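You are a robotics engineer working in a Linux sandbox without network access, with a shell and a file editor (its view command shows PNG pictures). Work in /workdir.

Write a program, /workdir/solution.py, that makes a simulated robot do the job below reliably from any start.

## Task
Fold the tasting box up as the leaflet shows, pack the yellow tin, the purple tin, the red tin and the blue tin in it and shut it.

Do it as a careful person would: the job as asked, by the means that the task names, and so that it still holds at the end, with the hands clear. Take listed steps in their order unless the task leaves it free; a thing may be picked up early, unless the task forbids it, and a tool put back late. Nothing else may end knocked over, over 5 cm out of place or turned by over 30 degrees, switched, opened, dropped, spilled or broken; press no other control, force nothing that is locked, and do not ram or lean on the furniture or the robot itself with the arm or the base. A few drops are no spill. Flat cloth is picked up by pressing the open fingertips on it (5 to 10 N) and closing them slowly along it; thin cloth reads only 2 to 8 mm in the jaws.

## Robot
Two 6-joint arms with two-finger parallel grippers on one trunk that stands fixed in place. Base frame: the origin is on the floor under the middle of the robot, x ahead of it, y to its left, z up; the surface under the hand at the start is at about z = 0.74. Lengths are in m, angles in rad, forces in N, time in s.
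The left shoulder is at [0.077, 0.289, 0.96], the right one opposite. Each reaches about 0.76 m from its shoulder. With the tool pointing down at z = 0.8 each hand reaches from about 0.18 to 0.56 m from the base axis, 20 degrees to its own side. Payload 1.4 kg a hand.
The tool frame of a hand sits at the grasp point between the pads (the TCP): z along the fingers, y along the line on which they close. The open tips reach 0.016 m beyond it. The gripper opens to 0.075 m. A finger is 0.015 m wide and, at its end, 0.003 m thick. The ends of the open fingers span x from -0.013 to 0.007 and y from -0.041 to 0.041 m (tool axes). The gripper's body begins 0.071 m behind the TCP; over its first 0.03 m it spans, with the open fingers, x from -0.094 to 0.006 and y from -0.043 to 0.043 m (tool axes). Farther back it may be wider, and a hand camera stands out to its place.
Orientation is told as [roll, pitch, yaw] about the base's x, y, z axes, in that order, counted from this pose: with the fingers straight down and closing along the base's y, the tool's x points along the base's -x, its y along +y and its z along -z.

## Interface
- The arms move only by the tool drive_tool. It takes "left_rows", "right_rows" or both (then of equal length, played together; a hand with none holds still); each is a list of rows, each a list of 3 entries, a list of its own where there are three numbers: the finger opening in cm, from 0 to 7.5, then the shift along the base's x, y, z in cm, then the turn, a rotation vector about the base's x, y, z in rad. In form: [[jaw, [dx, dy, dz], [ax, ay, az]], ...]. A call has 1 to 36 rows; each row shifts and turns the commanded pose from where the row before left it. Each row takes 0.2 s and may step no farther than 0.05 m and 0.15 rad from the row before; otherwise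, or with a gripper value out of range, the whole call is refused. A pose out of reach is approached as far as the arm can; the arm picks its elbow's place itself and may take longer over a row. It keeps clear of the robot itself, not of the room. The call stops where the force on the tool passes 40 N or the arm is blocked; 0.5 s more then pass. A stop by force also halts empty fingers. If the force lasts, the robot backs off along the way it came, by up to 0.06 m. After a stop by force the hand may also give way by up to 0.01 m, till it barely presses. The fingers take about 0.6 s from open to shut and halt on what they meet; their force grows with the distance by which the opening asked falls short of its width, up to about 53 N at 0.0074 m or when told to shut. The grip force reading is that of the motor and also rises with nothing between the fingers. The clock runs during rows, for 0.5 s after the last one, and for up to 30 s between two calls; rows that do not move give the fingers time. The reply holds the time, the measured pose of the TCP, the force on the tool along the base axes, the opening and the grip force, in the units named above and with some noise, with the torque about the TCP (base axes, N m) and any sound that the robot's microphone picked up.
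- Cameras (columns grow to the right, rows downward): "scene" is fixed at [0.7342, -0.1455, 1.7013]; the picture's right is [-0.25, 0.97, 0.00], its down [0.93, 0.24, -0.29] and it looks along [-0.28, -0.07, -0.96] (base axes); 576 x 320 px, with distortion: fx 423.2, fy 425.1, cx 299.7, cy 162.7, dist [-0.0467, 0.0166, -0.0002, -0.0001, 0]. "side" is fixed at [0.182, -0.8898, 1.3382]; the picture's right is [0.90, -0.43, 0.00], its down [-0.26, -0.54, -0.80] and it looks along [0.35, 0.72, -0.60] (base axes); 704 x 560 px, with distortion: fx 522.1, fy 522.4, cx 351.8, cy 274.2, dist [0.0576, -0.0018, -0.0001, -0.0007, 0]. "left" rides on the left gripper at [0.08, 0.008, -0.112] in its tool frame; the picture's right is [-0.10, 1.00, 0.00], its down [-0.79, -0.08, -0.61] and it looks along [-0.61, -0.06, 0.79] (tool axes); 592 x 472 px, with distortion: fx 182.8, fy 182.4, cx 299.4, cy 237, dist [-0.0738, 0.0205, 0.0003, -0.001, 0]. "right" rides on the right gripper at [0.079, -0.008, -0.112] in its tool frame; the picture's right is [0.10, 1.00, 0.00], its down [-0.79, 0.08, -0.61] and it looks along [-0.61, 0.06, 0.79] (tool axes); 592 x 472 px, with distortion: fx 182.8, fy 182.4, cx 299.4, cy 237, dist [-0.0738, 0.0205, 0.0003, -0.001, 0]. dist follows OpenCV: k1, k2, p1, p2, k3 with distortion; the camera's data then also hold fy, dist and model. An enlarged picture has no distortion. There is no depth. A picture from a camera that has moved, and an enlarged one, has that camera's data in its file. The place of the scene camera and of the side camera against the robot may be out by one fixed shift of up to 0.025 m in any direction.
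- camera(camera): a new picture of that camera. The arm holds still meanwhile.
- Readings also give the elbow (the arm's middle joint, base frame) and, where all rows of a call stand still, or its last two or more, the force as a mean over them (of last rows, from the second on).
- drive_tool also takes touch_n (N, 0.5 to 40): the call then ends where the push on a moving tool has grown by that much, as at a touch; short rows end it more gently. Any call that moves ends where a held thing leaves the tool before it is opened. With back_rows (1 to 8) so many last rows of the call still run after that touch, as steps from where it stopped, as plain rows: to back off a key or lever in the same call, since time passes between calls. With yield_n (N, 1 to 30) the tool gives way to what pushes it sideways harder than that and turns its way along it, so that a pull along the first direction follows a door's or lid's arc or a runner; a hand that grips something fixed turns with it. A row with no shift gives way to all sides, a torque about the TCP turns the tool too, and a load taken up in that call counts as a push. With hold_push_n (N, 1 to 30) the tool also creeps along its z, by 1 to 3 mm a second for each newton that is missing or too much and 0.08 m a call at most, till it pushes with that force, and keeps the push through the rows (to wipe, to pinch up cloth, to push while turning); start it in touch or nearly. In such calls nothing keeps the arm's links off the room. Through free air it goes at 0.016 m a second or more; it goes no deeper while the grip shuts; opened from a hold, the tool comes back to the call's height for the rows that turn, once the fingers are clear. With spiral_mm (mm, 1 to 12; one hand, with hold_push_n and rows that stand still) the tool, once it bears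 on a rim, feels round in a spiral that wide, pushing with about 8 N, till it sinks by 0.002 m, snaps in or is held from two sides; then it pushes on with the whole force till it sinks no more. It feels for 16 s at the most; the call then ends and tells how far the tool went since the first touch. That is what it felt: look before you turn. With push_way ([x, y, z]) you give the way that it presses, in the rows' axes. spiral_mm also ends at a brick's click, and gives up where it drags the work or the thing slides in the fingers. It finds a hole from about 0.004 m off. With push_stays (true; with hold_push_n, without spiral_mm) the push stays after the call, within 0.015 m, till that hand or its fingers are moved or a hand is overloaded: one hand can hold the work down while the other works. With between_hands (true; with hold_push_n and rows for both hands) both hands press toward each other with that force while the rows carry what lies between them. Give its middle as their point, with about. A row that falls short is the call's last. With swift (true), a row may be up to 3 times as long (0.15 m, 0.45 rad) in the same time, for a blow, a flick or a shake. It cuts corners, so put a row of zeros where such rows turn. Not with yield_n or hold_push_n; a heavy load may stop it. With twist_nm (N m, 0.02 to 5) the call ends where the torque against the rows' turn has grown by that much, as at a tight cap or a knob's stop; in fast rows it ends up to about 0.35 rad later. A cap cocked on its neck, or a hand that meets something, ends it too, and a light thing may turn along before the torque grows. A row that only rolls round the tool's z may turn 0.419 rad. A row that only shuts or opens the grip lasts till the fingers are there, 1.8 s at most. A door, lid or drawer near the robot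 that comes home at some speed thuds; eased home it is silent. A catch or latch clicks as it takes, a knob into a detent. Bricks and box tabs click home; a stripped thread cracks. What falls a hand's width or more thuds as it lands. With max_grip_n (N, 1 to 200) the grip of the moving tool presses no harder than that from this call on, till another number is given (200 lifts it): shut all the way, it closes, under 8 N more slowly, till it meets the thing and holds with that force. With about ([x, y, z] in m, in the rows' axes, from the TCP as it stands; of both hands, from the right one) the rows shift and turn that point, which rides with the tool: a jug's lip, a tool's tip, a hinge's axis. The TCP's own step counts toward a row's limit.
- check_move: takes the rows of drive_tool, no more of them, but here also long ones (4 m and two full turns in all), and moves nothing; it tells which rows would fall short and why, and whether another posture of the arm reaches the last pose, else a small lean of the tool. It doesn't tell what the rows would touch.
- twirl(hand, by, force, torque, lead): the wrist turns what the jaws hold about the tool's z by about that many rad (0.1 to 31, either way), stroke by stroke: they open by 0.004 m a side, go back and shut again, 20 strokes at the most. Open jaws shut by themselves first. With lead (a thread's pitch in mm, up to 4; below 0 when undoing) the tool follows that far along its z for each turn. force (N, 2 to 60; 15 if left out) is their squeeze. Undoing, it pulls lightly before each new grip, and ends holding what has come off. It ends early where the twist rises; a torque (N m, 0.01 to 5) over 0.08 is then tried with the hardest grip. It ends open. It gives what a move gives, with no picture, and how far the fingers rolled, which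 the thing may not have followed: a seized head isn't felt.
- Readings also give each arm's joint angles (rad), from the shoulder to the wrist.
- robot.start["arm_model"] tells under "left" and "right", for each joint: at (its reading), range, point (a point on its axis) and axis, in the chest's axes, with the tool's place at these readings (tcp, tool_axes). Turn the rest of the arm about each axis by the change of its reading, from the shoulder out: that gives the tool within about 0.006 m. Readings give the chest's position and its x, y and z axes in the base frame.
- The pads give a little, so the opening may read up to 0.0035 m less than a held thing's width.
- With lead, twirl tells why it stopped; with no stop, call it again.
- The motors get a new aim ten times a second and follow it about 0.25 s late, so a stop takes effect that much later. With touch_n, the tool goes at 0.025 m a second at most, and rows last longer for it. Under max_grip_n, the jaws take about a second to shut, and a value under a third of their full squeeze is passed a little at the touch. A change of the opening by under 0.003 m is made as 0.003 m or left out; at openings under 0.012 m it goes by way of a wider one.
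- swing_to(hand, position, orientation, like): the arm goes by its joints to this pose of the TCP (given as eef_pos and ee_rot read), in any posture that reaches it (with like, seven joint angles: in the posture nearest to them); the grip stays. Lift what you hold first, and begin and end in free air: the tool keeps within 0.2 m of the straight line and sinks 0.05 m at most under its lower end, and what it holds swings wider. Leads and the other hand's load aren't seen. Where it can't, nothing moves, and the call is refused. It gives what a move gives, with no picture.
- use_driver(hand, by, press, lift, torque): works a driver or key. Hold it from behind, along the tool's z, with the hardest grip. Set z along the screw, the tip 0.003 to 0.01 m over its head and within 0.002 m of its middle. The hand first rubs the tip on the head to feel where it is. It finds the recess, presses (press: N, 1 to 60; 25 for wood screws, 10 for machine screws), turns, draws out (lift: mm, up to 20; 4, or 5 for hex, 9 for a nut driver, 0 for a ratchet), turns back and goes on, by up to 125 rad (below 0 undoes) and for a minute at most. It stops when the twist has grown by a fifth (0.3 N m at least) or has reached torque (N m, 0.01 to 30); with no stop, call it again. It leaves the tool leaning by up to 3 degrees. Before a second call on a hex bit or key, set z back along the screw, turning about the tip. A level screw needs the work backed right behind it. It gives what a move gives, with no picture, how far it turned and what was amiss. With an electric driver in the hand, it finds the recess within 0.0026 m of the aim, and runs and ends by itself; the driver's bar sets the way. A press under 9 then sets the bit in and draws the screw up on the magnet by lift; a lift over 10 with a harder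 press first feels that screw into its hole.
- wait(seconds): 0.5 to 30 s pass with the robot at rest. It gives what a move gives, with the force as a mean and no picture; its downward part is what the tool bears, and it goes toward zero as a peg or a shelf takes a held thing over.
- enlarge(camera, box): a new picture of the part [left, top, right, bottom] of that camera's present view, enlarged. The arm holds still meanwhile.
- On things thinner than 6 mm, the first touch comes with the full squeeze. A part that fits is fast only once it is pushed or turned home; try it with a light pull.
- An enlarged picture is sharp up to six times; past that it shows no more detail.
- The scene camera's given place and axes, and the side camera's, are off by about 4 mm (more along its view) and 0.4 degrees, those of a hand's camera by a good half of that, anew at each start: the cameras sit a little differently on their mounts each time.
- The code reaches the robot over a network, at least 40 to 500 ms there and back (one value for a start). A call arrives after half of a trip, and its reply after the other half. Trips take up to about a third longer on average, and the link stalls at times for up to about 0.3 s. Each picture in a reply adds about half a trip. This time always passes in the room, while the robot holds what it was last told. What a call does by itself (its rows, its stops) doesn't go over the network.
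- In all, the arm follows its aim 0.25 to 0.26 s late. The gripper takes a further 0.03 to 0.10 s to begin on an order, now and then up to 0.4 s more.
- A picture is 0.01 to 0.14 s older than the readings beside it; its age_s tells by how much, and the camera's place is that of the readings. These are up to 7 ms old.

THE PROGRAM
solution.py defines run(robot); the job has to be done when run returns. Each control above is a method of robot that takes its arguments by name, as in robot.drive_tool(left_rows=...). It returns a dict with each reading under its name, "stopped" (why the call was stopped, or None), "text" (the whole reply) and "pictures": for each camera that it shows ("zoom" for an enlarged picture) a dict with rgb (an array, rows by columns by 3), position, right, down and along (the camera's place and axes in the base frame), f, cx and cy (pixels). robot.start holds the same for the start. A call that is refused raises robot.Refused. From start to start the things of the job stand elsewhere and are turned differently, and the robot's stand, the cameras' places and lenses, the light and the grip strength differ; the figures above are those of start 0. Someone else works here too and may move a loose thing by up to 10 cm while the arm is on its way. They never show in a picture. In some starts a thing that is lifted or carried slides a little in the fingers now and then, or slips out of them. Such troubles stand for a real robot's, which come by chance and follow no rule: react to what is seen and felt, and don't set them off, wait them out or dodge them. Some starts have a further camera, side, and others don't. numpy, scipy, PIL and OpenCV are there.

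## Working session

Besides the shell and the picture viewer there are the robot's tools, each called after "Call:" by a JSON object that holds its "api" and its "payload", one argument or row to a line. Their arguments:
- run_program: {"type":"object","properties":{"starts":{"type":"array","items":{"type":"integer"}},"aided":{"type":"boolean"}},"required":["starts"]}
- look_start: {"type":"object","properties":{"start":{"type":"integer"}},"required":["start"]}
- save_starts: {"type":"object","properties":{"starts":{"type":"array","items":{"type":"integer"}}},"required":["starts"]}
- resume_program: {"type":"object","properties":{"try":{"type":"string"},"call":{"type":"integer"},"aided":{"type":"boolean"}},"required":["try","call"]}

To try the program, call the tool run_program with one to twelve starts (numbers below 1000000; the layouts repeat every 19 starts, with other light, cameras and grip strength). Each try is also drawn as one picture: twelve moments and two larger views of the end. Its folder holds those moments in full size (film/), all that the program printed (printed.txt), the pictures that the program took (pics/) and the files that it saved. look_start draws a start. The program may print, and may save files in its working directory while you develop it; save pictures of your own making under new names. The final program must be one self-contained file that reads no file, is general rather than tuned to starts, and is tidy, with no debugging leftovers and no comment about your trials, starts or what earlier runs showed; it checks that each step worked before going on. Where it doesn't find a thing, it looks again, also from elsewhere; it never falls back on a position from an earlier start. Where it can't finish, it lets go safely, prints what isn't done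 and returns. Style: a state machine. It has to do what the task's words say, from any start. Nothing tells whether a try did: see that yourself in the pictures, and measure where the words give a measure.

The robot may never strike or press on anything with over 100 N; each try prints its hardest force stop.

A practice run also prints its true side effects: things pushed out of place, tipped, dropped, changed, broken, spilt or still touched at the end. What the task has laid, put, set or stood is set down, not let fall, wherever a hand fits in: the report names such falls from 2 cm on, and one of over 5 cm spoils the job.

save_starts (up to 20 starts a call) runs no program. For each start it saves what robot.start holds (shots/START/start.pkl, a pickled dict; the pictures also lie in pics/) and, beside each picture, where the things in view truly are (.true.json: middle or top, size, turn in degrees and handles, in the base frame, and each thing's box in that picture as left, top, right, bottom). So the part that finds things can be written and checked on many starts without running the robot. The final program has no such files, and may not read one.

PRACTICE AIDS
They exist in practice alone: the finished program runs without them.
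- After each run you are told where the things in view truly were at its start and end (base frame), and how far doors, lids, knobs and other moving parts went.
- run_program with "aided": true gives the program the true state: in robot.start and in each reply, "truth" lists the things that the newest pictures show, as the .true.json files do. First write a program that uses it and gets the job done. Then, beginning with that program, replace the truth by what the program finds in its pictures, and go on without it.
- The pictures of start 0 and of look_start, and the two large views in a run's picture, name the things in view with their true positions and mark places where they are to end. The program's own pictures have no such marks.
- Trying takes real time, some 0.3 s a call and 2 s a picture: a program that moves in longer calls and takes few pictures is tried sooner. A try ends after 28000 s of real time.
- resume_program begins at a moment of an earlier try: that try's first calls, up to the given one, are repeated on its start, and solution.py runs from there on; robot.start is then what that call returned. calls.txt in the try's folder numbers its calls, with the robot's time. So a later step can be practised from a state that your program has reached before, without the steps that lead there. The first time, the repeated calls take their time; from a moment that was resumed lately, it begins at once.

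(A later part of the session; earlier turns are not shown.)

```bash
cd /workdir && cat src/h_folds.py
```

```text
# ---------------------------------------------------------------- folding

class Folder(Hands):
    """The strokes that fold the box. A crease keeps about two thirds of its bend, so each is bent far past its place."""

    def meet_edge(self, crease, inside, gap):
        """Sets the right hand down astride a flat flap and closes it till the outer pad is on the flap's edge."""
        arm, level = self.right, -np.arcsin(CARD / gap) - 1 * DEG
        arm.to(crease.pose(inside, 0.011, level, gap), jaw=gap, speed=0.07).go(max_grip_n=FULL_GRIP)
        miss = inside - crease.read(arm.now, gap)[0]
        self.land(arm, crease.pose(inside + miss / 2, CARD - MM, level, gap), 24, crease.finger(gap, 0.55))
        inside, height, _ = crease.read(arm.now, gap)
        crease.place = crease.place + (height - CARD) * Z
        for gap in np.arange(min(gap - 4 * MM, crease.length + inside + MM), crease.length - 12 * MM, -3.5 * MM):
            arm.to(crease.pose(inside, CARD - MM / 2, level, gap), jaw=gap, point=crease.finger(gap, 0.6), rows=2).go()
            if arm.grip > 3:
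                return True
        return False

    def roll_edge(self, crease, roll, grip):
        """Rolls the hand about its inner fingertip, which may slide as far as the crease, so that the edge comes up."""
        arm, gap = self.right, self.right.gap
        inside = crease.read(arm.now, gap)[0]
        for angle in np.arange(LEVEL, roll, 1.2 * DEG)[1:]:
            pose = crease.pose(inside - 0.004 * angle, CARD, angle, gap - 0.028 * angle * abs(angle))
            if angle < 20 * DEG or arm.margin(pose) > 0.04:
                arm.to(pose, jaw=crease.length - 3.5 * MM, push=-26 * Z, point=crease.finger(gap, min(1, 0.8 + 5 * angle)))
        arm.stay(1.6).go(max_grip_n=grip)

    def lift_flap(self, name, least):
        """Lifts a flap off the table till it rests at so many degrees: one fingertip pins the card, the other takes the edge."""
        arm = self.right
        for grip in (12, 15, 10, 18, 12, None):
            if self.fold(name) > least:
                return
            if grip:
                self.travel(arm, arm.eased(Crease(self.box, name).pose(0.02, 0.07, LEVEL, OPEN)), OPEN).go(max_grip_n=FULL_GRIP)
                self.see(arm)
                crease = Crease(self.box, name)
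                start = OPEN - crease.length - 6 * MM if crease.length > 0.045 else 19 * MM
                if self.meet_edge(crease, start, min(OPEN, crease.length + start + 9 * MM)):
                    self.roll_edge(crease, (33 if name.endswith("side") else 38) * DEG, grip)
                inside, _, rolled = crease.read(arm.now, arm.gap)
                arm.to(crease.pose(inside + 4 * MM, CARD + 2 * MM, rolled, OPEN), jaw=OPEN, push=0, rows=3)
                arm.to(arm.eased(crease.pose(start, 0.06, LEVEL, OPEN))).go(max_grip_n=FULL_GRIP)
                self.travel(arm, arm.eased(crease.pose(0.13, 0.075, 12 * DEG, OPEN))).stay(0.4).go()
                self.expect(7, {name: 10})
                self.eyes.belief.moved()
                self.see(arm)
        raise Trouble("the %s stays flat" % name)

    def push_over(self, name, top):
        """A right fingertip gets under a side and pushes it over, while the left hand holds the base; gives the angle reached."""
        arm, holder, crease, rest = self.right, self.left, Crease(self.box, name), self.box.folds[name]
        point, hold, radius = crease.finger(PUSHING_GAP, -1), holder.push, crease.length - 16 * MM

        def step(place, inward, downward, rows=1):
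            arm.to(crease.pushing(*place), push=-inward * crease.out - downward * Z, point=point, rows=rows, speed=np.inf)
            holder.to(push=hold + 0.5 * inward * crease.out, rows=rows)

        edge = crease.face(crease.length, rest)[0]
        if rest < 40 * DEG:
            arm.to(crease.pushing(edge - 9 * MM, 0.05)).to(crease.pushing(edge - 9 * MM, 0.01), speed=0.08).go(max_grip_n=FULL_GRIP)
            self.land(arm, crease.pushing(edge - 9 * MM, -2 * MM), 3, point)
            if crease.reached(arm.now)[1] > 0.012:
                raise Trouble("the finger landed on the %s" % name)
            if self.table.margin(arm.aim.p + arm.aim.R @ point) > 0.005:
                crease.place = crease.place + (crease.reached(arm.now)[1] - MM) * Z
            step((edge, 2 * MM), 2, 0, 3)
            depth = crease.face(crease.length, rest)[1] - 2 * MM
            for angle in np.linspace(rest, np.arcsin(min(1, (radius + depth) / crease.length)), 9)[1:]:
                step(crease.face(crease.length, angle) - [0, depth], 4.5, 0)
        else:
            outside = min(edge, 0) - 12 * MM
            arm.to(crease.pushing(outside, radius + 0.04)).to(crease.pushing(outside, radius), speed=0.08).go(max_grip_n=FULL_GRIP)
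        inward = 0.65 * crease_moment(90 * DEG) / radius
        step((-2 * MM, radius), inward, 4, 6)
        arm.go()
        if crease.reached(arm.now)[0] > 0.028:
            raise Trouble("the finger passed over the %s" % name)
        inward -= 0.13 / MM * max(0, crease.reached(arm.now)[0] + 2 * MM)
        for _ in range(6):
            step((12 * MM, radius - MM), inward, 2, 4)
            arm.go()
            got = crease.reached(arm.now)
            if got[0] > 7 * MM:
                break
            inward += 1.2
        inward += 0.13 / MM * (12 * MM - got[0])
        radius = np.hypot(*got)
        first = reached = crease.angle(got)
        for angle in np.linspace(first, top, 10)[1:]:
            place, across = crease.face(radius, angle), np.interp(angle, [first, top], [inward, 4.4])
            downward = np.clip((crease_moment(angle) - across * place[1]) / max(place[0], MM), 2, 18)
            step(place, across, downward)
        arm.go()
        for _ in range(2):
            got = crease.reached(arm.now)
            if np.hypot(*got) < 0.02:
                break
            across += 0.13 / MM * max(0, place[0] - got[0])
            place = (got[0], got[0] * np.tan(np.pi - top) - CARD / 2 / np.cos(top))
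            downward = np.clip(downward + 1.0 / MM * (got[1] - place[1]), 4, 26)
            across = max(across, 0.22 * downward)
            step(place, across, downward, 2)
            step(place, across, downward, 9)
            arm.go()
            reached = max(reached, *map(crease.angle, (got, crease.reached(arm.now))))
        for share in np.linspace(1, 0, 9)[1:]:
            step(crease.face(radius, 90 * DEG + share * (top - 90 * DEG)), share * across, share * downward)
        arm.by(0.008 * crease.out).by(0.05 * Z).go()
        return reached

    def raise_side(self, name, top):
        self.travel(self.right, Crease(self.box, name).pushing(-0.037, 0.075), PUSHING_GAP).go(max_grip_n=FULL_GRIP)
        self.hold_down(self.left, name, 28)
        self.see(self.right)
        short = top - self.push_over(name, top * DEG) / DEG
        self.eyes.belief.moved()
        self.expect(2.5 + 0.1 * abs(short), {name: max(self.fold(name), 90 - 0.627 * np.clip(short, -3, 30))})
        self.expect(10, {name.replace("side", end): -33 for end in ("front ear", "back ear")})
        self.right.swing(Pose.of_tip(self.box.at(-60, 0, 105), self.right.aim.R))
        self.lift_off(self.left)
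        self.see(self.right)

    def plan_swing(self, arm, name, most):
        """How to pinch an ear or a wing so as to bend it farthest toward most: the first and last angle, the flip and the lean."""
        rest, best_lean = self.box.folds[name], (24 if name in WINGS else 0) * DEG

        def rated(first, flip, lean):
            last, least = rest, 1
            for angle in np.linspace(first, most, 16):
                pose = flap_hold(self.box, name, angle, flip, lean)
                if angle == first:
                    start = flap_start(self.box, name, first, flip, lean)
                    merit = self.room(arm, [pose, start, arm.eased(start.back(0.05))], flap_jaw(first - rest))
                else:
                    merit = min(self.room(arm, [pose], 0.01), 1 + upheld(self.box, name).gap(arm.balls(pose, CARD), [PANEL[name].parent]) / 0.004)
                if merit < 0.1:
                    break
                last, least = angle, min(least, merit)
            return last + 0.4 * least - 0.5 * (first - rest) - 0.2 * abs(lean - best_lean), first, last, flip, lean

        return max(rated(rest + ahead * DEG, flip, lean * DEG) for ahead in (0, 15, 30, 45) for lean in (-12, 0, 12, 24) for flip in (1, -1))[1:]

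    def fold_flap(self, arm, name, most, grip):
        """Pinches an ear or a wing, bends it toward most, holds it there and lets it go at rest; tells whether it was in reach."""
        first, last, flip, lean = self.plan_swing(arm, name, most * DEG)
        if last < first + 20 * DEG:
            return False
        start, jaw = flap_start(self.box, name, first, flip, lean), flap_jaw(first - self.box.folds[name])
        self.travel(arm, arm.eased(start.back(0.085 if name in WINGS else 0.05)), jaw).to(arm.eased(start.back(0.045))).go(max_grip_n=FULL_GRIP)
        self.expect(5, dict.fromkeys([name, "back wall", "lid"] if name in WINGS else [name]))
        self.see(arm)
        box, rest = self.box, max(self.box.folds[name], 0.627 * (last - 12 * DEG))
        start = flap_start(box, name, first, flip, lean)
        arm.to(arm.eased(start.back(0.04))).to(start, speed=0.06).go()
        for _ in range(2):
            if arm.grip < 0.6 * min(grip, 30):
                arm.to(flap_hold(box, name, first, flip, lean), jaw=0.012, rows=5).clamp(grip)
        if not 0.0012 < arm.gap < 0.012:
            raise Trouble("the %s hand missed the %s" % (arm.name, name))
        for angle in np.linspace(first, last, int((last - first) / (7 * DEG)) + 2)[1:]:
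            arm.to(flap_hold(box, name, angle, flip, lean), spin=np.inf)
        arm.stay(4).go()
        self.expect(1 if arm.gap > 0.0012 and last > 130 * DEG else 8, {name: rest / DEG})
        for angle in np.linspace(last, rest + 2 * DEG, 7)[1:]:
            arm.to(flap_hold(box, name, angle, flip, lean), spin=0.7)
        arm.stay(0.4, jaw=0.03).to(arm.eased(arm.aim.back(0.03)))
        return True

    def fold_ear(self, arm, name, most):
        if self.fold_flap(arm, name, most, 25):
            arm.rise(0.03).go(max_grip_n=FULL_GRIP)
            self.expect(2, {PANEL[name].parent: 86})
            self.see(self.body.other(arm))

    def roll_front(self):
        """The left hand gets under the inner wall, rolls the front wall up and over, and draws the inner wall in."""
        left = self.left
        self.travel(left, astride(self.box, (190, 60), 38, 0), 0).go(max_grip_n=FULL_GRIP)
        self.see(left)
        box, self.body.clicks = self.box, 0
        left.to(astride(box, (200, 12), 36, 0), speed=0.08).go()
        self.land(left, astride(box, (198, 1), 36, 0), 2)
        left.to(astride(box, (180, 2), 36, 0), push=-Z - 2 * box.u, speed=0.04)
        for inner, lean, gap, inward, upward in [
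                ((166, 14), 40, 0, 3.5, 0.5), ((150, 36), 48, 0, 3.5, 0.6), ((128, 62), 55, 25, 3.3, 0.5), ((101, 80), 55, 50, 2.8, -0.8),
                ((66, 87), 55, 50, 2, -0.5), ((43, 68), 42, 56, 3, -3), ((39, 53), 24, 52, 3, -5), ((42, 38), 8, 47, 2, -6),
                ((52, 23), 0, 36, 0, -6)]:
            left.to(astride(box, inner, lean, gap), jaw=gap * MM, push=upward * Z - inward * box.u, speed=0.04, spin=0.35)
        left.stay(0.6).go()

    def straddle_front(self):
        """The left hand comes down astride a front wall that is rolled in but not locked."""
        left = self.left
        self.travel(left, astride(self.box, (46, 85), 0, 48), 0.048).go(max_grip_n=FULL_GRIP)
        self.see(left)
        left.to(astride(self.box, (46, 70), 0, 48)).to(astride(self.box, (46, 21), 0, 48), speed=0.05).go()

    def seat_tabs(self):
        """Pinches the inner wall home; then the inner finger alone bears out and down on it till the tabs sink in their slots."""
        left, right, box = self.left, self.right, self.box
        for inner, lean, gap, upward in [((59, 18), 0, 26, -3), ((62, 16), 0, 21, 0), ((66, 15), -1, 17, 2)]:
            left.to(astride(box, inner, lean, gap), jaw=gap * MM, push=upward * Z, rows=5).go()
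        for grip in (12, 22, 30, 40, 50):
            if left.gap > 0.0095:
                left.to(astride(box, (72, 15), 0, 10), jaw=0, push=0, rows=8).go(max_grip_n=grip)
        home, hold = 0.0065 < left.gap < 0.0125, right.push
        left.to(astride(box, (73, 14), -6, 22), jaw=0.022, point=np.array([0, -0.011, TIP]), rows=4).go(max_grip_n=FULL_GRIP)
        for outward in (8, 13, 17, 20, 22, 24, 10, 0) if home else ():
            if outward == 0 or self.body.clicks < 2:
                left.to(push=outward * (box.u - 0.45 * Z), rows=8)
                right.to(push=hold - 0.6 * outward * box.u, rows=8).go()
        left.to(astride(box, (66, 20), 0, 26)).to(left.aim.back(0.05)).go()
        return home

    def press_wall_top(self, along):
        """Presses the inner wall down with the shut fingertips, so far (mm) along the wall from its middle."""
        left, shift = self.left, along * MM * self.box.v
        left.to(astride(self.box, (75, 70), 0, 0).shifted(shift), jaw=0, rows=5)
        left.to(astride(self.box, (75, 60), 0, 0).shifted(shift), speed=0.05).go(max_grip_n=FULL_GRIP)
        self.land(left, astride(self.box, (75, 54), 0, 0).shifted(shift), 4)
        left.to(push=-12 * Z, rows=4).to(push=-23 * Z, rows=6).stay(0.6).go()
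        left.to(push=0).to(left.aim.back(0.02)).go()

    def hold_front(self):
        """The left hand pinches the front wall and holds the box down by it."""
        left = self.left
        if left.grip > 15 and 0.005 < left.gap < 0.014:
            return
        self.travel(left, astride(self.box, (63, 78), 0, 30), 0.03).go(max_grip_n=FULL_GRIP)
        self.see(left)
        left.to(astride(self.box, (63, 70), 0, 30)).to(astride(self.box, (63, 39), 0, 30), speed=0.05)
        if not 0.005 < left.clamp(40) < 0.014:
            raise Trouble("the left hand missed the front wall")
        left.by((left.now.tip - left.aim.tip) * [1, 1, 0], push=-10 * Z).go()

    def watch_lid(self):
        self.travel(self.right, self.right.eased(fingertips(self.box, self.right, (-280, 0, 230), 25)), OPEN).go(max_grip_n=FULL_GRIP)
        self.see(self.right)

    def slide(self):
        """Moves the box by its front wall to where the lid can be reached all round."""
        left, berth = self.left, self.berths["lid"]
        for attempt in range(4):
            shift, yaw = self.box.distance(self.box.place(*berth))
            if shift < 0.012 + 0.003 * attempt and yaw < (4 + attempt) * DEG:
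                return
            self.rest(self.right)
            self.hold_front()
            box, goal, grip = self.box, self.box.place(*berth), left.aim
            left.to(push=-Z)
            for each in (box.toward(goal, share) for share in np.arange(1, 7) / 6):
                pose = grip.turned((each.yaw - box.yaw) * Z, box.centre).shifted(each.centre - box.centre)
                left.to(pose, push=1.2 * unit(goal.centre - box.centre) - Z, speed=0.05)
            self.eyes.belief.moved(0.008, 3 * DEG, berth)
            left.to(push=-Z, rows=3).go()
            left.by((left.now.tip - left.aim.tip) * [1, 1, 0], push=-10 * Z).go()
            self.watch_lid()
        raise Trouble("the box could not be brought within reach")

    def raise_lid(self):
        """The right hand gets under the tuck, lifts the lid and bends it and the back wall up."""
        right, box = self.right, self.box

        def under(angle, radius, lean):
            return fingertips(box, right, (-81.5 - radius * np.cos(angle * DEG), 0, 1.5 + radius * np.sin(angle * DEG)), lean)

        def on_lid(wall, lid, along, off=0):
            point = box.folded({"back wall": wall * DEG, "lid": lid * DEG}).point("lid", -131.5 - along, 0, -2 - off)
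            return Pose.of_tip(point, leaning(box, right, 52))

        def push(wall, lid, along, rub=0.0):
            slope, force = (wall + lid) * DEG, crease_moment(wall * DEG) / (along * MM + 0.05 * np.cos(lid * DEG))
            return force * ((np.sin(slope) + rub * np.cos(slope)) * box.u + (np.cos(slope) - rub * np.sin(slope)) * Z)

        self.travel(right, under(14, 270, 40), 0).to(under(2.5, 261, 42), speed=0.08).go(max_grip_n=FULL_GRIP)
        self.land(right, under(0, 260, 42), 2)
        right.to(under(0.2, 228, 45), push=box.u - Z, speed=0.04)
        for step in [(5, 4, 172), (12, 10, 172), (21, 17, 172), (30, 25, 172), (38, 32, 170), (35, 35, 110, 0.8), (33, 37, 55, 0.8)]:
            right.to(on_lid(*step[:3]), push=push(*step), speed=0.07)
        for step in [(50, 36, 55), (66, 37, 55), (81, 38, 55)]:
            right.to(on_lid(*step), push=push(*step), speed=0.05)
        right.stay(3).go()
        right.to(on_lid(62, 27, 55), push=push(25, 27, 55), speed=0.05).to(on_lid(44, 17, 55, 8), push=0, speed=0.05)
        right.to(right.aim.back(0.11)).to(right.eased(fingertips(box, right, (-300, 0, 150), 45))).go()
        self.expect(8, {"back wall": 21, "lid": 35})
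        self.expect(4, {"tuck": None})
        self.watch_lid()

    def fold_wing(self, name):
        right = self.right
        if self.fold_flap(right, name, 157, FULL_GRIP):
            right.to(right.eased(right.aim.back(0.06))).go()
            self.expect(3, {"back wall": None, "lid": None, "tuck": None if self.fold("tuck") > 35 else -2})
            self.see(right)

    def press_front(self):
        """The left hand leans out of the lid's way and holds the box down, with its shut fingers over the front wall."""
        left = self.left
        if left.push[2] < -20:
            return
        if left.grip > 15 and left.gap > 0.005:
            left.to(push=0).stay(0.4, jaw=0.03).by(0.03 * Z)
        else:
            self.travel(left, astride(self.box, (85, 85), 40, 0), 0).go(max_grip_n=FULL_GRIP)
            self.see(left)
        left.to(astride(self.box, (66, 62), 55, 0), jaw=0, rows=5).to(astride(self.box, (64, 50), 55, 0), speed=0.04)
        left.to(astride(self.box, (63, 42), 55, 0), speed=0.016)
        left.to(push=-25 * Z - 5 * self.box.u, point=(TIP - 0.024) * Z).go(max_grip_n=FULL_GRIP)
        if np.linalg.norm(left.now.tip - left.aim.tip) > 0.014:
            raise Trouble("the left hand missed the front wall")

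    def fold_tuck(self):
        right = self.right
        self.travel(right, right.eased(tuck_hold(self.box).back(0.06)), 0.06).go(max_grip_n=FULL_GRIP)
        self.see(right)
        box = self.box
        first = np.array([box.folds[name] for name in LID])
        top, rest = np.array([*(first[:2] - 11 * DEG), 104 * DEG]), np.array([*first[:2], 55 * DEG])
        right.to(right.eased(tuck_hold(box).back(0.04))).to(tuck_hold(box), speed=0.06)
        if not 0.0012 < right.clamp(40) < 0.012:
            raise Trouble("the right hand missed the tuck")
        for angles in np.linspace(first, top, 13)[1:]:
            right.to(tuck_hold(box.folded(dict(zip(LID, angles)))), spin=0.5)
        right.stay(1).go()
        for angles in np.linspace(top, rest, 7)[1:]:
            right.to(tuck_hold(box.folded(dict(zip(LID, angles)))), spin=0.5)
        right.stay(0.4, jaw=0.04).to(right.eased(right.aim.back(0.045))).rise(0.03).go(max_grip_n=FULL_GRIP)
        self.expect(2, {"tuck": 53})
        self.expect(4, {"back wall": None, "lid": None})
        self.watch_lid()

    def brace(self, inward, rows):
        """The left hand bears inward on the front wall's top, so that the box does not tip forward."""
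        self.left.to(push=-25 * Z - inward * self.box.u, rows=rows)

    def raise_back(self):
        """The shut right hand gets under the back wall and stands it up."""
        right, box = self.right, self.box

        def under(u, z):
            return fingertips(box, right, (u, 0, z), 58)

        self.travel(right, right.eased(under(-290, 120)), 0).to(under(-200, 38)).to(under(-155, 10), speed=0.06).go(max_grip_n=FULL_GRIP)
        self.land(right, under(-148, 0), 2)
        for u, z, forward, upward, rows in [(-122, 1, 1.5, -1, 4), (-117, 13, 2.5, 1, 5), (-109, 27, 4.2, 0.8, 5), (-97, 37, 5.5, 0.3, 5),
                                            (-85, 39, 7, 0, 5), (-85, 39, 7, 0, 15), (-100, 37, 2, 0, 4), (-120, 30, 0, 0, 3)]:
            right.to(under(u, z), push=forward * box.u + upward * Z, rows=rows)
            self.brace(5 + forward, rows)
            self.body.go()
            if (right.now.tip - right.aim.tip) @ box.u > 0.012:
                raise Trouble("the box gives way")
        right.to(under(-160, 45)).go()
        self.expect(4, {"back wall": 48, "lid": None})

    def bring_lid_over(self):
        """The lower finger of the right hand holds the back wall up while the upper one tips the lid over the box."""
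        right, box, gap = self.right, self.box, 0.07

        def behind(wall, lean):
            R = leaning(box, right, lean)
            return Pose.of_tip(box.folded({"back wall": wall * DEG}).point("back wall", -119.5, 0, 0) + R[:, 1] * gap / 2, R)

        right.to(behind(51, 77).back(0.05), jaw=gap).go(max_grip_n=FULL_GRIP)
        for wall, lean, forward, upward in [(51, 77, 0.5, 0), (62, 76, 2.2, 0), (74, 72, 4, 0), (86, 62, 6, -0.5), (90, 48, 7, -1),
                                            (90, 35, 7, -2)]:
            right.to(behind(wall, lean), push=forward * box.u + upward * Z, point=np.array([0, -gap / 2, TIP]), speed=0.03, spin=0.3)
            self.brace(5 + forward, len(right.steps))
            self.body.go()
            if wall == 90 and (right.now.tip - right.aim.tip)[2] > 0.014:
                raise Trouble("a wing caught on a side")
        right.stay(0.4).to(behind(85, 37), push=1.5 * box.u - 2 * Z, point=np.array([0, 0.01, TIP]), rows=4)
        self.brace(4, 6)
        self.body.go()
        self.eyes.belief.moved()
        self.expect(2, {"back wall": 88, "tuck": None})
        self.expect(5, {"lid": 66})

    def tuck_in(self):
        """The left hand bends the tuck in past the front wall and presses the lid down."""
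        left, right = self.left, self.right
        left.to(push=0).to(left.aim.back(0.05), speed=0.05).to(astride(self.box, (110, 125), 40, 60), jaw=0.06).go(max_grip_n=FULL_GRIP)
        self.see(left)
        box = self.box
        opened = 180 - self.lid_angle()
        if not 12 < opened < 42:
            raise Trouble("the lid did not come over")
        pose, gap = corner_hold(box, opened * DEG, box.folds["tuck"])
        left.to(pose.back(0.03), jaw=gap).to(pose.back(0.006), speed=0.06).to(pose, speed=0.02).go()
        high = np.clip(opened, 22, 28)
        for lid, tuck, push in [(high, 70, 2), (high, 85, 3.5), (high, 100, 4.5), (high, 115, 5.5), (high - 5, 115, 5.5), (15, 112, 5.5),
                                (11, 106, 5)]:
            pose, gap = corner_hold(box, lid * DEG, tuck * DEG)
            left.to(pose, jaw=gap, push=-push * (box.u + np.tan(lid * DEG) * Z) - Z, rows=6)
            right.to(push=0.9 * push * box.u - 2 * Z, point=np.array([0, -0.01, TIP]), rows=6)
            self.body.go()
        u, _, z = (box.folded({"lid": 169 * DEG - box.folds["back wall"]}).point("lid", -258.5, 0, 0) - box.centre) @ box.frames()[None][0] / MM
        left.to(astride(box, (u, z), 25, 42), jaw=0.042, push=-box.u - 2 * Z, point=np.array([0, -0.02, TIP]), rows=5)
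        right.to(push=box.u - 2 * Z, rows=5)
        left.to(astride(box, (u + 2, 53), -8, 42), push=-5 * Z, rows=10).to(push=-12 * Z).stay(3).go()
        if (left.now.tip - left.aim.tip)[2] > 0.006:
            raise Trouble("the tuck did not go in")
        right.to(push=0).to(right.aim.back(0.04), speed=0.04).rise(0.06).go()
        left.to(push=0).to(left.aim.back(0.03), speed=0.04).rise(0.06).go()
```

```bash
cd /workdir && cat src/d_see.py
```

```text
# ---------------------------------------------------------------- seeing

def sample(image, pixels):
    pixels = np.asarray(pixels, np.float32)
    flat = pixels.reshape(len(pixels), -1, 2)
    values = cv2.remap(image, flat[..., 0], flat[..., 1], cv2.INTER_LINEAR, borderMode=cv2.BORDER_REPLICATE)
    return values.reshape(pixels.shape[:-1] + image.shape[2:])


class View:
    """A picture with its camera."""

    def __init__(self, picture):
        self.rgb = cv2.GaussianBlur(picture["rgb"].astype(np.float32), (0, 0), 0.7)
        self.eye = np.array(picture["position"], float)
        axes = np.column_stack([picture["right"], picture["down"], picture["along"]])
        self.axes = Rotation.from_matrix(axes).as_matrix()
        self.focal = np.array([picture["f"], picture.get("fy", picture["f"])])
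        self.middle = np.array([picture["cx"], picture["cy"]])
        self.lens = np.array(picture.get("dist", np.zeros(5)), float)
        self.size = np.array(self.rgb.shape[1::-1])
        self.blocked = np.zeros(self.rgb.shape[:2], np.uint8)
        self.light = np.log(self.rgb.mean(axis=2) + 8)

    def balance(self, grey):
        """grey is the table's colour; what is redder than that is warm."""
        self.even = (self.rgb * (grey[0] / grey)).astype(np.float32)
        red, blue = self.even[..., 0], self.even[..., 2]
        self.warm = red - blue
        self.warmth = self.warm / (red + blue + 16)
        self.lit = red > 0.35 * grey[0]

    def ground(self, pixels, height=TABLE):
        """The points at this height that the pixels show."""
        flat = cv2.undistortPoints(((pixels - self.middle) / self.focal).reshape(-1, 1, 2), np.eye(3), self.lens)[:, 0]
        rays = np.c_[flat, np.ones(len(flat))] @ self.axes.T
        return self.eye + rays * (height - self.eye[2]) / np.minimum(rays[:, 2:], -0.05)

    def card(self):
        """How much like card each pixel is, from 0 to 1."""
        return np.clip((self.warmth - 0.11) / 0.07, 0, 1) * np.clip((0.47 - self.warmth) / 0.07, 0, 1)

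    def evidence(self, table):
        """How much each pixel speaks for card there, from -1 to 1; card colour counts where the bare table would be grey."""
        pixels = np.stack(np.meshgrid(np.arange(2.0, self.size[0], 4), np.arange(2.0, self.size[1], 4)), -1)
        bare = table.bare(self.ground(pixels.reshape(-1, 2))).reshape(pixels.shape[:2])
        bare = cv2.resize(bare.astype(np.float32), self.blocked.shape[::-1])
        like, rim = np.clip((self.warmth - 0.13) / 0.05, -1, 1), np.ones((5, 5), np.uint8)
        card = cv2.erode(np.maximum(like, 0) * (0.15 + 0.85 * bare) * (self.warmth < 0.46), rim)
        return card - cv2.erode(np.maximum(-like, 0) * self.lit * (self.blocked == 0), rim)

    def project(self, points):
        local = (points - self.eye) @ self.axes
        flat = local[..., :2] / np.maximum(local[..., 2:], 0.25 * np.linalg.norm(local, axis=-1, keepdims=True))
        x, y = flat[..., 0], flat[..., 1]
        k1, k2, p1, p2 = self.lens[:4]
        r2 = x * x + y * y
        scale = 1 + k1 * r2 + k2 * r2 * r2
        bent = np.stack([x * scale + 2 * p1 * x * y + p2 * (r2 + 2 * x * x), y * scale + p1 * (r2 + 2 * y * y) + 2 * p2 * x * y], -1)
        return bent * self.focal + self.middle

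    def hidden(self, balls, spare):
        """The pixels that these balls hide, with so many mm to spare."""
        mask, angles = np.zeros_like(self.blocked), np.arange(12) * np.pi / 6
        for ball in balls:
            local = (ball[:3] - self.eye) @ self.axes
            far = np.linalg.norm(local)
            if far < ball[3] + 0.02 or local[2] < 0.1 * far:
                continue
            a = unit(np.cross(ball[:3] - self.eye, self.axes[:, 0] + 0.37 * self.axes[:, 1]))
            b = unit(np.cross(ball[:3] - self.eye, a))
            ring = ball[:3] + (ball[3] + spare * MM) * (np.outer(np.cos(angles), a) + np.outer(np.sin(angles), b))
            cv2.fillConvexPoly(mask, np.round(self.project(ring)).astype(np.int32), 1)
        return mask

    def trunk(self):
        """The pixels that the beam in front of the robot hides."""
        mask = np.zeros_like(self.blocked)
        for y in np.arange(-0.42, 0.41, 0.04):
            for x in (0.02, 0.08):
                corners = np.array([(x + a, y + b, z) for a in (0, 0.062) for b in (0, 0.04) for z in (0.78, 0.842)])
                if (((corners - self.eye) @ self.axes[:, 2]) > 0.02).all():
                    cv2.fillConvexPoly(mask, cv2.convexHull(np.round(self.project(corners)).astype(np.int32)), 1)
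        return mask

    def shows(self, pixels, border=4):
        inside = ((pixels > border) & (pixels < self.size - 1 - border)).all(axis=-1)
        return inside & (sample(self.blocked, pixels) == 0)


class Rims:
    """The points of the card's rims that a view should show, and the way out of the card at each."""

    def __init__(self, view, box, names):
        frames, parts = box.frames(), []
        for index, panel in enumerate(PANELS):
            if panel.name in names:
                R, t = frames[panel.name]
                look = (view.eye - t) @ R - panel.rim
                face = -np.sign(np.sum(look * panel.rim_normals, axis=1)) * np.sign(look[:, 2])
                flat = panel.rim + np.outer(face * CARD / 2, Z)
                points = flat @ R.T + t
                beyond = np.cross(np.cross(Z, panel.rim_normals), look)
                beyond *= np.sign(np.sum(beyond * (panel.rim_normals + np.outer(face, Z)), axis=1))[:, None]
                beyond = beyond / np.linalg.norm(beyond, axis=1, keepdims=True) @ R.T
                parts.append((np.full(len(flat), index), points, np.cross(Z, panel.rim_normals) @ R.T, beyond,
                              np.abs(look[:, 2])))
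        panel, points, along, beyond, over = (np.concatenate(part) for part in zip(*parts))
        pixels = view.project(points)
        tangent = view.project(points + MM * along) - pixels
        scale = np.linalg.norm(tangent, axis=1)
        normal = tangent[:, ::-1] * [1, -1] / (scale[:, None] + 1e-9)
        normal *= np.sign(np.sum(normal * (view.project(points + MM * beyond) - pixels), axis=1))[:, None]
        far = np.linalg.norm(points - view.eye, axis=1)
        probe = np.maximum(2.5 * MM, 2 * far / view.focal[0])[:, None]
        own, behind = np.split(box.hit(view.eye, np.vstack([points, points + probe * beyond])), 2)
        keep = view.shows(pixels) & (own > 1 - 6 * MM / far) & (behind > 1 + np.maximum(9 * MM / far, 6 * MM / (over + 1e-6)))
        self.panel, self.points, self.pixels, self.normal = panel[keep], points[keep], pixels[keep], normal[keep]
        self.outline = np.isinf(behind[keep])
        self.weight = np.minimum(1.0, scale[keep] * 5 / 3)

    def slopes(self, view, box):
        """How far (pixels) each point moves across its rim with the camera's place and turn, the box's, and each fold."""
        pull = np.column_stack([np.sum((view.project(self.points + 1e-5 * way) - self.pixels) * self.normal, axis=1) / 1e-5
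                                for way in np.eye(3)])
        columns = [-pull, -np.cross(self.points - view.eye, pull), pull[:, :2], np.cross(self.points - box.centre, pull)[:, 2:]]
        frames = box.frames()
        for index, panel in enumerate(PANELS):
            R, t = frames[panel.name]
            swing = np.cross(self.points - R @ panel.crease - t, pull) @ R @ np.cross(panel.out, Z)
            columns.append((swing * CARRIES[index, self.panel])[:, None])
        return np.hstack(columns)

    def contrast(self, view, reach):
        """How much like a rim (about 1 for a clear one) the picture is at each step of a pixel across each point."""
        steps = np.arange(-reach - 1, reach + 2)
        across = self.pixels[:, None] + steps[:, None] * self.normal[:, None]
        pixels = across[:, :, None] + np.array([-1.5, 0, 1.5])[:, None] * (self.normal[:, ::-1] * [1, -1])[:, None, None]
        warm, light = sample(view.warm, pixels).mean(axis=2), sample(view.light, pixels).mean(axis=2)
        cooler = (warm[:, :-2] - warm[:, 2:]) / (0.25 * np.exp(light[:, :-2]))
        shade = (light[:, 2:] - light[:, :-2]) / 0.12
        shade = np.maximum(shade, -0.5 * shade)
        shown = view.shows(across[:, 1:-1])
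        on_grey = self.outline & ((warm / np.exp(light))[:, -2:].min(axis=1) < 0.2)
        return np.where(on_grey[:, None], cooler, np.where(self.outline[:, None], np.maximum(cooler, 0.5 * shade), shade)) * shown

    def search(self, view, reach):
        """The offset (pixels) of the rim found across each point, and how far to trust it."""
        contrast = self.contrast(view, reach + 1)
        left, mid, right = contrast[:, :-2], contrast[:, 1:-1], contrast[:, 2:]
        steps = np.arange(-reach, reach + 1)
        merit = np.minimum(mid, 0.8) * (mid >= left) * (mid >= right) * (np.minimum(left, right) != 0) * np.exp(-0.5 * (steps / reach) ** 2)
        row, best = np.arange(len(merit)), merit.argmax(axis=1)
        left, mid, right = left[row, best], mid[row, best], right[row, best]
        offset = steps[best] + np.clip(0.5 * (right - left) / np.maximum(2 * mid - left - right, 1e-6), -0.5, 0.5)
        trust = np.clip((mid - 0.15) / 0.35, 0, 1) * (merit[row, best] > 0) * np.where(self.outline, 1.0, 0.4)
        return offset, trust * self.weight


def fit_box(view, box, prior, names):
    """Moves the camera, the box and its folds until the rims of the named panels lie on those in the picture.

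    prior is the covariance of the camera's place and turn, the box's place and yaw, and the folds. Gives the box, the
    change, its covariance, and how much of the outline was found and should have been.
    """
    spread, start, view = np.linalg.cholesky(prior), box, copy.copy(view)
    eye, axes, x = view.eye, view.axes, np.zeros(len(prior))
    for reach in (14, 9, 5, 3, 2):
        rims = Rims(view, box, names)
        if rims.outline.sum() < 15:
            return start, np.zeros(len(prior)), prior, 0.0, 1.0
        offset, trust = rims.search(view, reach)
        slope, step = rims.slopes(view, box) @ spread, np.zeros(len(x))
        for width in (reach, reach / 2, reach / 3, reach / 4, reach / 4):
            weight = trust / (1 + ((offset - slope @ step) / max(width, 0.8)) ** 2) ** 2 / (0.7 + 0.25 * reach) ** 2
            system = slope.T @ (slope * weight[:, None]) + np.eye(len(x))
            step = np.linalg.solve(system, slope.T @ (weight * offset) - x)
        x = x + step
        change = spread @ x
        view.eye, view.axes = eye + change[:3], turn(change[3:6]) @ axes
        box = Box(*(start.centre[:2] + change[6:8]), start.yaw + change[8],
                  {panel.name: start.folds[panel.name] + d for panel, d in zip(PANELS, change[9:])})
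    found = (np.abs(offset - slope @ step) < 1.3) & (trust > 0.1)
    DEBUG[:] = (rims, offset, trust, found, view)  # DEV
    weight = rims.weight * rims.outline
    return box, change, spread @ np.linalg.solve(system, spread.T), weight @ found, weight.sum()


DEBUG = []  # DEV
class Witness:
    """Tells how well a view bears out a folded box: by the card it covers, and by the rims of the named panels."""

    def __init__(self, view, box, table, names):
        self.view, self.names = view, names
        area = (np.linalg.norm(box.centre - view.eye) / view.focal[0] / MM) ** 2
        self.evidence = (view.evidence(table) * area / AREA_UNIT).astype(np.float32)

    def score(self, box):
        frames, covered = box.frames(), np.zeros(self.evidence.shape, np.uint8)
        hulls = [panel.hull @ frames[panel.name][0].T + frames[panel.name][1] for panel in PANELS]
        pixels = np.round(8 * self.view.project(np.vstack(hulls))).astype(np.int32)
        for outline in np.split(pixels, np.cumsum([len(hull) for hull in hulls[:-1]])):
            cv2.fillConvexPoly(covered, cv2.convexHull(outline), 1, shift=3)
        rims = Rims(self.view, box, self.names)
        contrast = rims.contrast(self.view, 2) * [0.6, 0.9, 1, 0.9, 0.6] if len(rims.panel) else np.zeros((0, 1))
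        return (cv2.mean(self.evidence, covered)[0] * cv2.countNonZero(covered)
                + rims.weight @ (np.clip(contrast.max(axis=1), 0, 1) - np.where(rims.outline, 0.45, 0.3)))


AREA_UNIT, PRIOR = 30, 4


def search_folds(witnesses, box, doubts):
    """The box with the doubtful creases set as the witnesses and the old angles bear out best."""
    names, known = list(doubts), {}
    old, spread = np.array([box.folds[name] for name in names]), np.array(list(doubts.values()))
    lowest = np.array([-56 if "ear" in name else -9 for name in names]) * DEG

    def merit(angles):
        key = tuple(np.round(angles / DEG, 1))
        if key not in known:
            folded = box.folded(dict(zip(names, angles)))
            known[key] = sum(witness.score(folded) for witness in witnesses) - PRIOR * np.log(1 + ((angles - old) / spread) ** 2).sum()
        return known[key]

    single = np.eye(len(names))
    paired = [single[names.index(panel.parent)] - way for panel, way in zip(map(PANEL.get, names), single)
              if panel.parent in names and panel.out @ PANEL[panel.parent].out > 0]
    best = old
    for steps in [np.arange(-130, 131, 10), np.arange(-130, 131, 10 / 3), np.arange(-20, 21, 10 / 3), np.arange(-8, 9) * 5 / 3]:
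        for way in paired + list(single):
            line = best + np.outer(steps * DEG, way)
            best = max([best, *line[((line > lowest) & (line < 125 * DEG) | (way == 0)).all(axis=1)]], key=merit)
    return box.folded(dict(zip(names, best)))


def search_box(views, box, shifts, yaws):
    """The place among these shifts and turns of the box where it covers most card and has least card around it."""
    frames, scores = box.frames(), 0
    inside = np.vstack([(0.8 * p.rim[::4] + 0.2 * p.corners.mean(axis=0)) @ frames[p.name][0].T + frames[p.name][1] for p in PANELS])
    grid = np.stack(np.meshgrid(np.arange(-380, 240, 18.0), np.arange(-190, 191, 18.0), [0.0]), -1).reshape(-1, 3)
    ground = box.centre + grid @ frames[None][0].T * MM
    for view in views:
        covered = np.isfinite(box.hit(view.eye, ground))
        apart = np.linalg.norm(ground[:, None] - ground[covered], axis=2).min(axis=1)
        around = ground[(apart > 10 * MM) & (apart < 38 * MM)]
        points = np.vstack([inside, around]) - box.centre
        signs = np.r_[np.full(len(inside), 1 / len(inside)), np.full(len(around), -1 / len(around))]
        card = cv2.GaussianBlur(np.where(view.blocked > 0, 0, view.card() - 0.5).astype(np.float32), (0, 0), 2)
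        card[[0, -1]] = card[:, [0, -1]] = 0
        scores += np.array([sample(card, view.project(points @ turn(yaw * Z).T + box.centre + shifts[:, None])) @ signs for yaw in yaws])
    yaw, shift = np.unravel_index(scores.argmax(), scores.shape)
    return box.place(*(box.centre + shifts[shift])[:2], box.yaw + yaws[yaw])


def square_grid(half, step):
    steps = np.arange(-half, half + step / 2, step)
    return np.stack(np.meshgrid(steps, steps, [0.0]), -1).reshape(-1, 3)


TINS = {"yellow": (43, 7, 0.48), "purple": (283, 22, 0.2), "red": (6, 11, 0.38), "blue": (219, 18, 0.25)}
TIN_RADIUS, TIN_HEIGHT = 0.024, 0.033
RING = np.array([heading(angle) for angle in np.arange(24) * np.pi / 12])
LABEL_SHAPE = 0.0222 * RING + TIN_HEIGHT * Z
TIN_SHAPE = np.vstack([0.023 * RING, 0.023 * RING + 0.025 * Z, LABEL_SHAPE])


def fit_outline(view, pixels, shape, floor, slack):
    """Where a shape has to stand for its outline to be that of some pixels, and the share of it that then agrees."""
    middle = shape[:, 2].mean()
    first = view.ground(pixels.mean(axis=0), floor + middle)[0] - middle * Z
    size = np.sqrt(cv2.contourArea(cv2.convexHull(view.project(first + shape).astype(np.float32))))
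    if not max(15, 0.25 * size ** 2) < len(pixels) < 1.6 * size ** 2 or not 0.1 < first[0] < 0.85 or abs(first[1]) > 0.6:
        return None, 0.0
    ends = pixels[(pixels @ RING[:, :2].T).argmax(axis=0)]
    shown, reach = view.shows(ends + 2 * RING[:, :2], 1), np.sum(ends * RING[:, :2], axis=1) + 0.3

    def misses(shift):
        return ((view.project(first + shape + [*shift, 0]) @ RING[:, :2].T).max(axis=0) - reach) * shown / (slack * (1.2 + 0.05 * size))

    fit = least_squares(misses, [0, 0], loss="soft_l1", x_scale=0.01)
    return first + [*fit.x, 0], np.sum(shown & (np.abs(fit.fun) < 1)) / max(shown.sum(), 20)


def find_tin(view, colour, floor=TABLE):
    """Where the foot of a tin stands and how much of its outline, or that of its lid's label, bears that out, from 0 to 1."""
    hue, spread, least = TINS[colour]
    hsv = cv2.cvtColor(view.even, cv2.COLOR_RGB2HSV)
    mask = (np.abs(wrap((hsv[..., 0] - hue) * DEG)) < spread * DEG) & (hsv[..., 1] > least) & (hsv[..., 1] * hsv[..., 2] > 10)
    _, labels, stats, middles = cv2.connectedComponentsWithStats(mask.astype(np.uint8))
    coloured = np.argwhere((labels > 0) & (stats[labels, cv2.CC_STAT_AREA] > 4))[:, ::-1]
    found = [(None, 0.0)]
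    for label in 1 + np.argsort(-stats[1:, cv2.CC_STAT_AREA])[:5]:
        foot = view.ground(middles[label], floor + TIN_HEIGHT / 2)[0] - TIN_HEIGHT / 2 * Z
        size = np.sqrt(cv2.contourArea(cv2.convexHull(view.project(foot + TIN_SHAPE).astype(np.float32))))
        near = coloured[np.linalg.norm(coloured - middles[label], axis=1) < 1.1 * size]
        if stats[label, cv2.CC_STAT_AREA] > 150 and unit(view.eye - foot)[2] > 0.68:
            found.append(fit_outline(view, np.argwhere(labels == label)[:, ::-1], LABEL_SHAPE, floor, 0.45))
        if len(near):
            found.append(fit_outline(view, near, TIN_SHAPE, floor, 1))
    return max(found, key=lambda pair: pair[1])


FINGER_OUTLINE = np.array([(-43, 0, -40), (-20.5, 0, -5), (-5, 0, 14.3), (6.5, 0, 14.3), (6.5, 2.66, 14.3), (8, 6.55, -14.4),
                           (8, 19.3, -45)]) * MM


def camera_slip(view, pose, gap):
    """How far (tool axes) a hand's camera sits from its given place, by the outline of the fingers in its picture."""
    edges, counts = np.diff(FINGER_OUTLINE, axis=0), [8, 7, 4, 2, 8, 10]
    half = np.vstack([a + np.outer((np.arange(n) + 0.5) / n, e) for a, e, n in zip(FINGER_OUTLINE, edges, counts)]) + gap / 2 * Y
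    ways = np.repeat(edges, counts, axis=0) / 20
    points = pose.p + np.vstack([half, half * [1, -1, 1]]) @ pose.R.T
    ways = np.vstack([ways, ways * [-1, 1, -1]]) @ pose.R.T
    slip, rows = np.zeros(3), np.arange(len(points))
    for reach in (9, 6, 3, 2):
        pixels = view.project(points - slip)
        normal = (view.project(points - slip + ways) - pixels)[:, ::-1] * [1, -1]
        normal *= np.sign(normal[0] @ (view.project(pose.p) - pixels[0])) / np.linalg.norm(normal, axis=1, keepdims=True)
        steps = np.arange(-reach - 2, reach + 3)
        profile = sample(view.rgb.mean(axis=2), pixels[:, None] + steps[:, None] * normal[:, None])
        rise = profile[:, 2:] - profile[:, :-2]
        best = rise[:, 1:-1].argmax(axis=1) + 1
        left, mid, right = rise[rows, best - 1], rise[rows, best], rise[rows, best + 1]
        found = pixels + (steps[best + 1] + np.clip(0.5 * (right - left) / np.maximum(2 * mid - left - right, 1e-6), -0.5, 0.5))[:, None] * normal
        trust = np.clip((mid - 5) / 10, 0, 1)
        slip = least_squares(lambda s: np.r_[2 * trust * np.sum((view.project(points - s) - found) * normal, axis=1), s / 0.004],
                             slip, loss="cauchy", x_scale=MM).x
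    return slip @ pose.R


class Belief:
    """Where the box is, how it is folded and how far the arms and the scene camera are off, with the covariance."""

    BOX, FOLDS, SCENE = slice(0, 3), slice(3, 3 + len(PANELS)), slice(20, 26)
    LASTING, PASSING = {"left": slice(26, 32), "right": slice(32, 38)}, {"left": slice(38, 44), "right": slice(44, 50)}
    PASSING_SPREAD = np.array([0.15, 0.2, 0.25, 0.45, 0.45, 0.3]) * DEG

    def __init__(self):
        lasting = np.array([0.5, 0.7, 0.9, 1.8, 1.8, 2.5]) * DEG
        self.box, self.errors, self.found, self.share = Box(0.38, -0.1, 90 * DEG), np.zeros(50), 0.0, 0.0
        self.unchecked = set()
        self.spread = np.diag(np.r_[np.ones(3), [0.1 * DEG] * len(PANELS), [0.013] * 3, [0.3 * DEG] * 3, lasting, lasting,
                                    np.tile(self.PASSING_SPREAD, 2)] ** 2)

    def offset(self, arm):
        return self.errors[self.LASTING[arm.name]] + self.errors[self.PASSING[arm.name]]

    def forget(self, part, spread):
        self.spread[part, :] = self.spread[:, part] = 0
        self.spread[part, part] = np.diag(np.square(spread))

    def moved(self, shift=0.003, yaw=1 * DEG, to=None):
        """The box may have moved by about this much, from where it was or from the place given."""
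        self.box = self.box if to is None else self.box.place(*to)
        self.spread[self.BOX, self.BOX] += np.diag(np.square([shift, shift, yaw]))

    def expect(self, name, angle, doubt):
        """A crease should now stand at about this angle (degrees)."""
        index = 3 + NAMES.index(name)
        self.box = self.box.folded({name: angle * DEG})
        self.forget(slice(index, index + 1), [doubt * DEG])
        self.unchecked.add(name)

    def doubt(self, name):
        index = 3 + NAMES.index(name)
        return np.sqrt(self.spread[index, index])

    def placed(self, view):
        """The view with its camera where it is believed to be."""
        view = copy.copy(view)
        if view.arm:
            hand = view.arm.pose(view.joints + self.offset(view.arm))
            view.eye, view.axes = hand.p + hand.R @ view.mount[0], hand.R @ view.mount[1]
        else:
            view.eye, view.axes = view.mount[0] + self.errors[20:23], turn(self.errors[23:26]) @ view.mount[1]
        return view

    def fit(self, view, names):
        """Learns from the rims of the named panels in a view; tells how much of their outline was found and should have been."""
        self.moved(0.001, 0.3 * DEG)
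        view, link = self.placed(view), np.zeros((26, len(self.errors)))
        link[6:, :20] = np.eye(20)
        if view.arm:
            link[:6, self.LASTING[view.arm.name]] = link[:6, self.PASSING[view.arm.name]] = view.arm.rates(view.joints, view.eye)
        else:
            link[:6, self.SCENE] = np.eye(6)
        prior = link @ self.spread @ link.T + np.diag(np.r_[[0.2 * MM] * 3, [0.1 * DEG] * 3, [1e-5] * 20] ** 2)
        self.box, change, spread, found, due = fit_box(view, self.box, prior, names)
        gain = np.linalg.solve(prior, link @ self.spread).T
        self.errors += gain @ change
        self.spread -= gain @ (prior - spread) @ gain.T
        self.spread = (self.spread + self.spread.T) / 2
        return found, due

    def after(self, views, table):
        """The belief after some views: the panels whose folds are known are fitted, then new and unknown folds are sought."""
        doubts = {name: max(self.doubt(name), 3 * DEG) for name in NAMES if self.doubt(name) > 4.5 * DEG or name in self.unchecked}
        unknown = [name for name in doubts if doubts[name] > 9 * DEG]
        belief = copy.deepcopy(self)
        belief.fit_all(views, set(NAMES) - carried_by(*unknown))
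        if doubts:
            witnesses = [Witness(belief.placed(view), belief.box, table, carried_by(*doubts)) for view in views]
            box = search_folds(witnesses, belief.box, doubts)
            changed = [name for name in doubts if name in unknown or abs(box.folds[name] - belief.box.folds[name]) > 7 * DEG]
            if changed:
                belief = copy.deepcopy(self)
                for name in changed:
                    belief.expect(name, box.folds[name] / DEG, np.clip(doubts[name] / DEG, 5, 10))
                belief.fit_all(views, NAMES)
        belief.spread[self.FOLDS, self.FOLDS] += np.diag(0.1 * np.minimum(np.diag(self.spread)[self.FOLDS], (15 * DEG) ** 2))
        belief.unchecked = set()
        return belief

    def fit_all(self, views, names):
        self.found, due = np.sum([self.fit(view, names) for view in views], axis=0)
        self.share = self.found / due


class Eyes:
    """Takes pictures and keeps the belief."""

    def __init__(self, body):
        self.body, self.belief, self.mounts, self.greys = body, Belief(), {}, {}
        self.tins, self.table, self.overview, self.seen = {}, None, None, []

    @property
    def box(self):
        return self.belief.box

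    def picture(self, camera):
        if camera != "zoom":
            return self.body.robot.camera(camera=camera)["pictures"][camera]
        view = self.belief.placed(self.overview or self.view("scene"))
        pixels, margin = view.project(self.box.rims()), 0.06 * view.focal[0]
        window = np.r_[np.clip(pixels.min(axis=0) - margin, 0, view.size - 40), np.clip(pixels.max(axis=0) + margin, 40, view.size)]
        return self.body.robot.enlarge(camera="scene", box=window.round().tolist())["pictures"]["zoom"]

    def view(self, camera):
        """A new picture of a hand's camera, the scene camera or its "zoom" on the box, with the robot masked."""
        view = View(self.picture(camera))
        view.arm, view.mount = getattr(self.body, camera, None), (view.eye, view.axes)
        if arm := view.arm:
            read = arm.read
            if camera not in self.mounts:
                self.mounts[camera] = ((view.eye - read.p) @ read.R + camera_slip(view, read, arm.gap), read.R.T @ view.axes)
            view.mount, view.joints = self.mounts[camera], arm.joints(arm.now) - arm.offset
            self.belief.spread[Belief.PASSING[camera], Belief.PASSING[camera]] += np.diag(Belief.PASSING_SPREAD ** 2)
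        view = self.belief.placed(view)
        near = view.trunk() | view.hidden(arm.balls(arm.now, arm.gap) if arm else (), 2)
        far = view.hidden(np.vstack([other.balls(other.now, other.gap) for other in self.body.arms if other is not arm]), 10)
        view.blocked = near | far
        pixels = view.project(square_grid(0.3, 0.01) * [0.55, 1, 0] + [0.42, -0.05, TABLE])
        colours = sample(view.rgb, pixels)[view.shows(pixels)] + 1
        if camera != "zoom" and len(colours) > (800 if camera in self.greys else 50):
            ranked = colours[np.argsort(colours[:, 0] / colours[:, 2])]
            self.greys[camera] = np.median(ranked[len(ranked) // 10:len(ranked) // 5], axis=0)
        view.balance(self.greys.get(camera if arm else "scene", np.array([1.15, 1.08, 1.0])))
        card = cv2.erode((view.warmth > 0.19).astype(np.uint8), np.ones((5, 5)))
        view.blocked = near | far & (1 - cv2.dilate(card, np.ones((13, 13))))
        self.overview = view if camera == "scene" else self.overview
        return view

    def spot_tins(self, view, colours, least=0.5):
        """Notes where a view shows these tins; gives those that it does show."""
        found = {colour: find_tin(view, colour) for colour in colours}
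        found = {colour: place for colour, (place, share) in found.items() if share >= least}
        self.tins.update(found)
        return found

    def follow_tins(self):
        """Notes the tins that the newest look shows well away from where they were."""
        for colour, known in list(self.tins.items()):
            place, share = max((find_tin(view, colour) for view in self.seen), key=lambda pair: pair[1])
            if share >= 0.6 and np.linalg.norm(place - known) > 0.03:
                self.tins[colour] = place

    def look(self, cameras, far=0.12, turned=30 * DEG):
        """Looks at the box, and seeks it that far around if it is not where it should be; tells whether it was found."""
        wholes = [self.view(camera) for camera in cameras]
        views = [copy.copy(whole) for whole in wholes]
        for view in views:
            view.blocked = view.blocked | view.hidden([np.r_[place + TIN_HEIGHT / 2 * Z, 0.029] for place in self.tins.values()], 3)
        self.belief.moved(0.002, 0.6 * DEG)
        best = self.belief.after(views, self.table)
        if best.share < 0.8:
            place = search_box(views, best.box if best.share > 0.5 else self.box, square_grid(far, far / 15), np.linspace(-turned, turned, 17))
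            if np.linalg.norm(place.centre - best.box.centre) > 0.008 or abs(place.yaw - best.box.yaw) > 4 * DEG:
                other = copy.deepcopy(self.belief)
                other.box = other.box.place(*place.centre[:2], place.yaw)
                other.forget(Belief.BOX, [0.02, 0.02, 6 * DEG])
                best = max(best, other.after(views, self.table), key=lambda belief: belief.found * belief.share)
        self.share = best.share
        if best.share > 0.5:
            for colour, place in self.tins.items():
                if self.box.holds(place):
                    self.tins[colour] = best.box.centre + turn((best.box.yaw - self.box.yaw) * Z) @ (place - self.box.centre)
            self.belief = best
            for each in self.body.arms:
                each.correct(best.offset(each))
        self.seen = [self.belief.placed(whole) for whole in wholes]
        return best.share > 0.5
```

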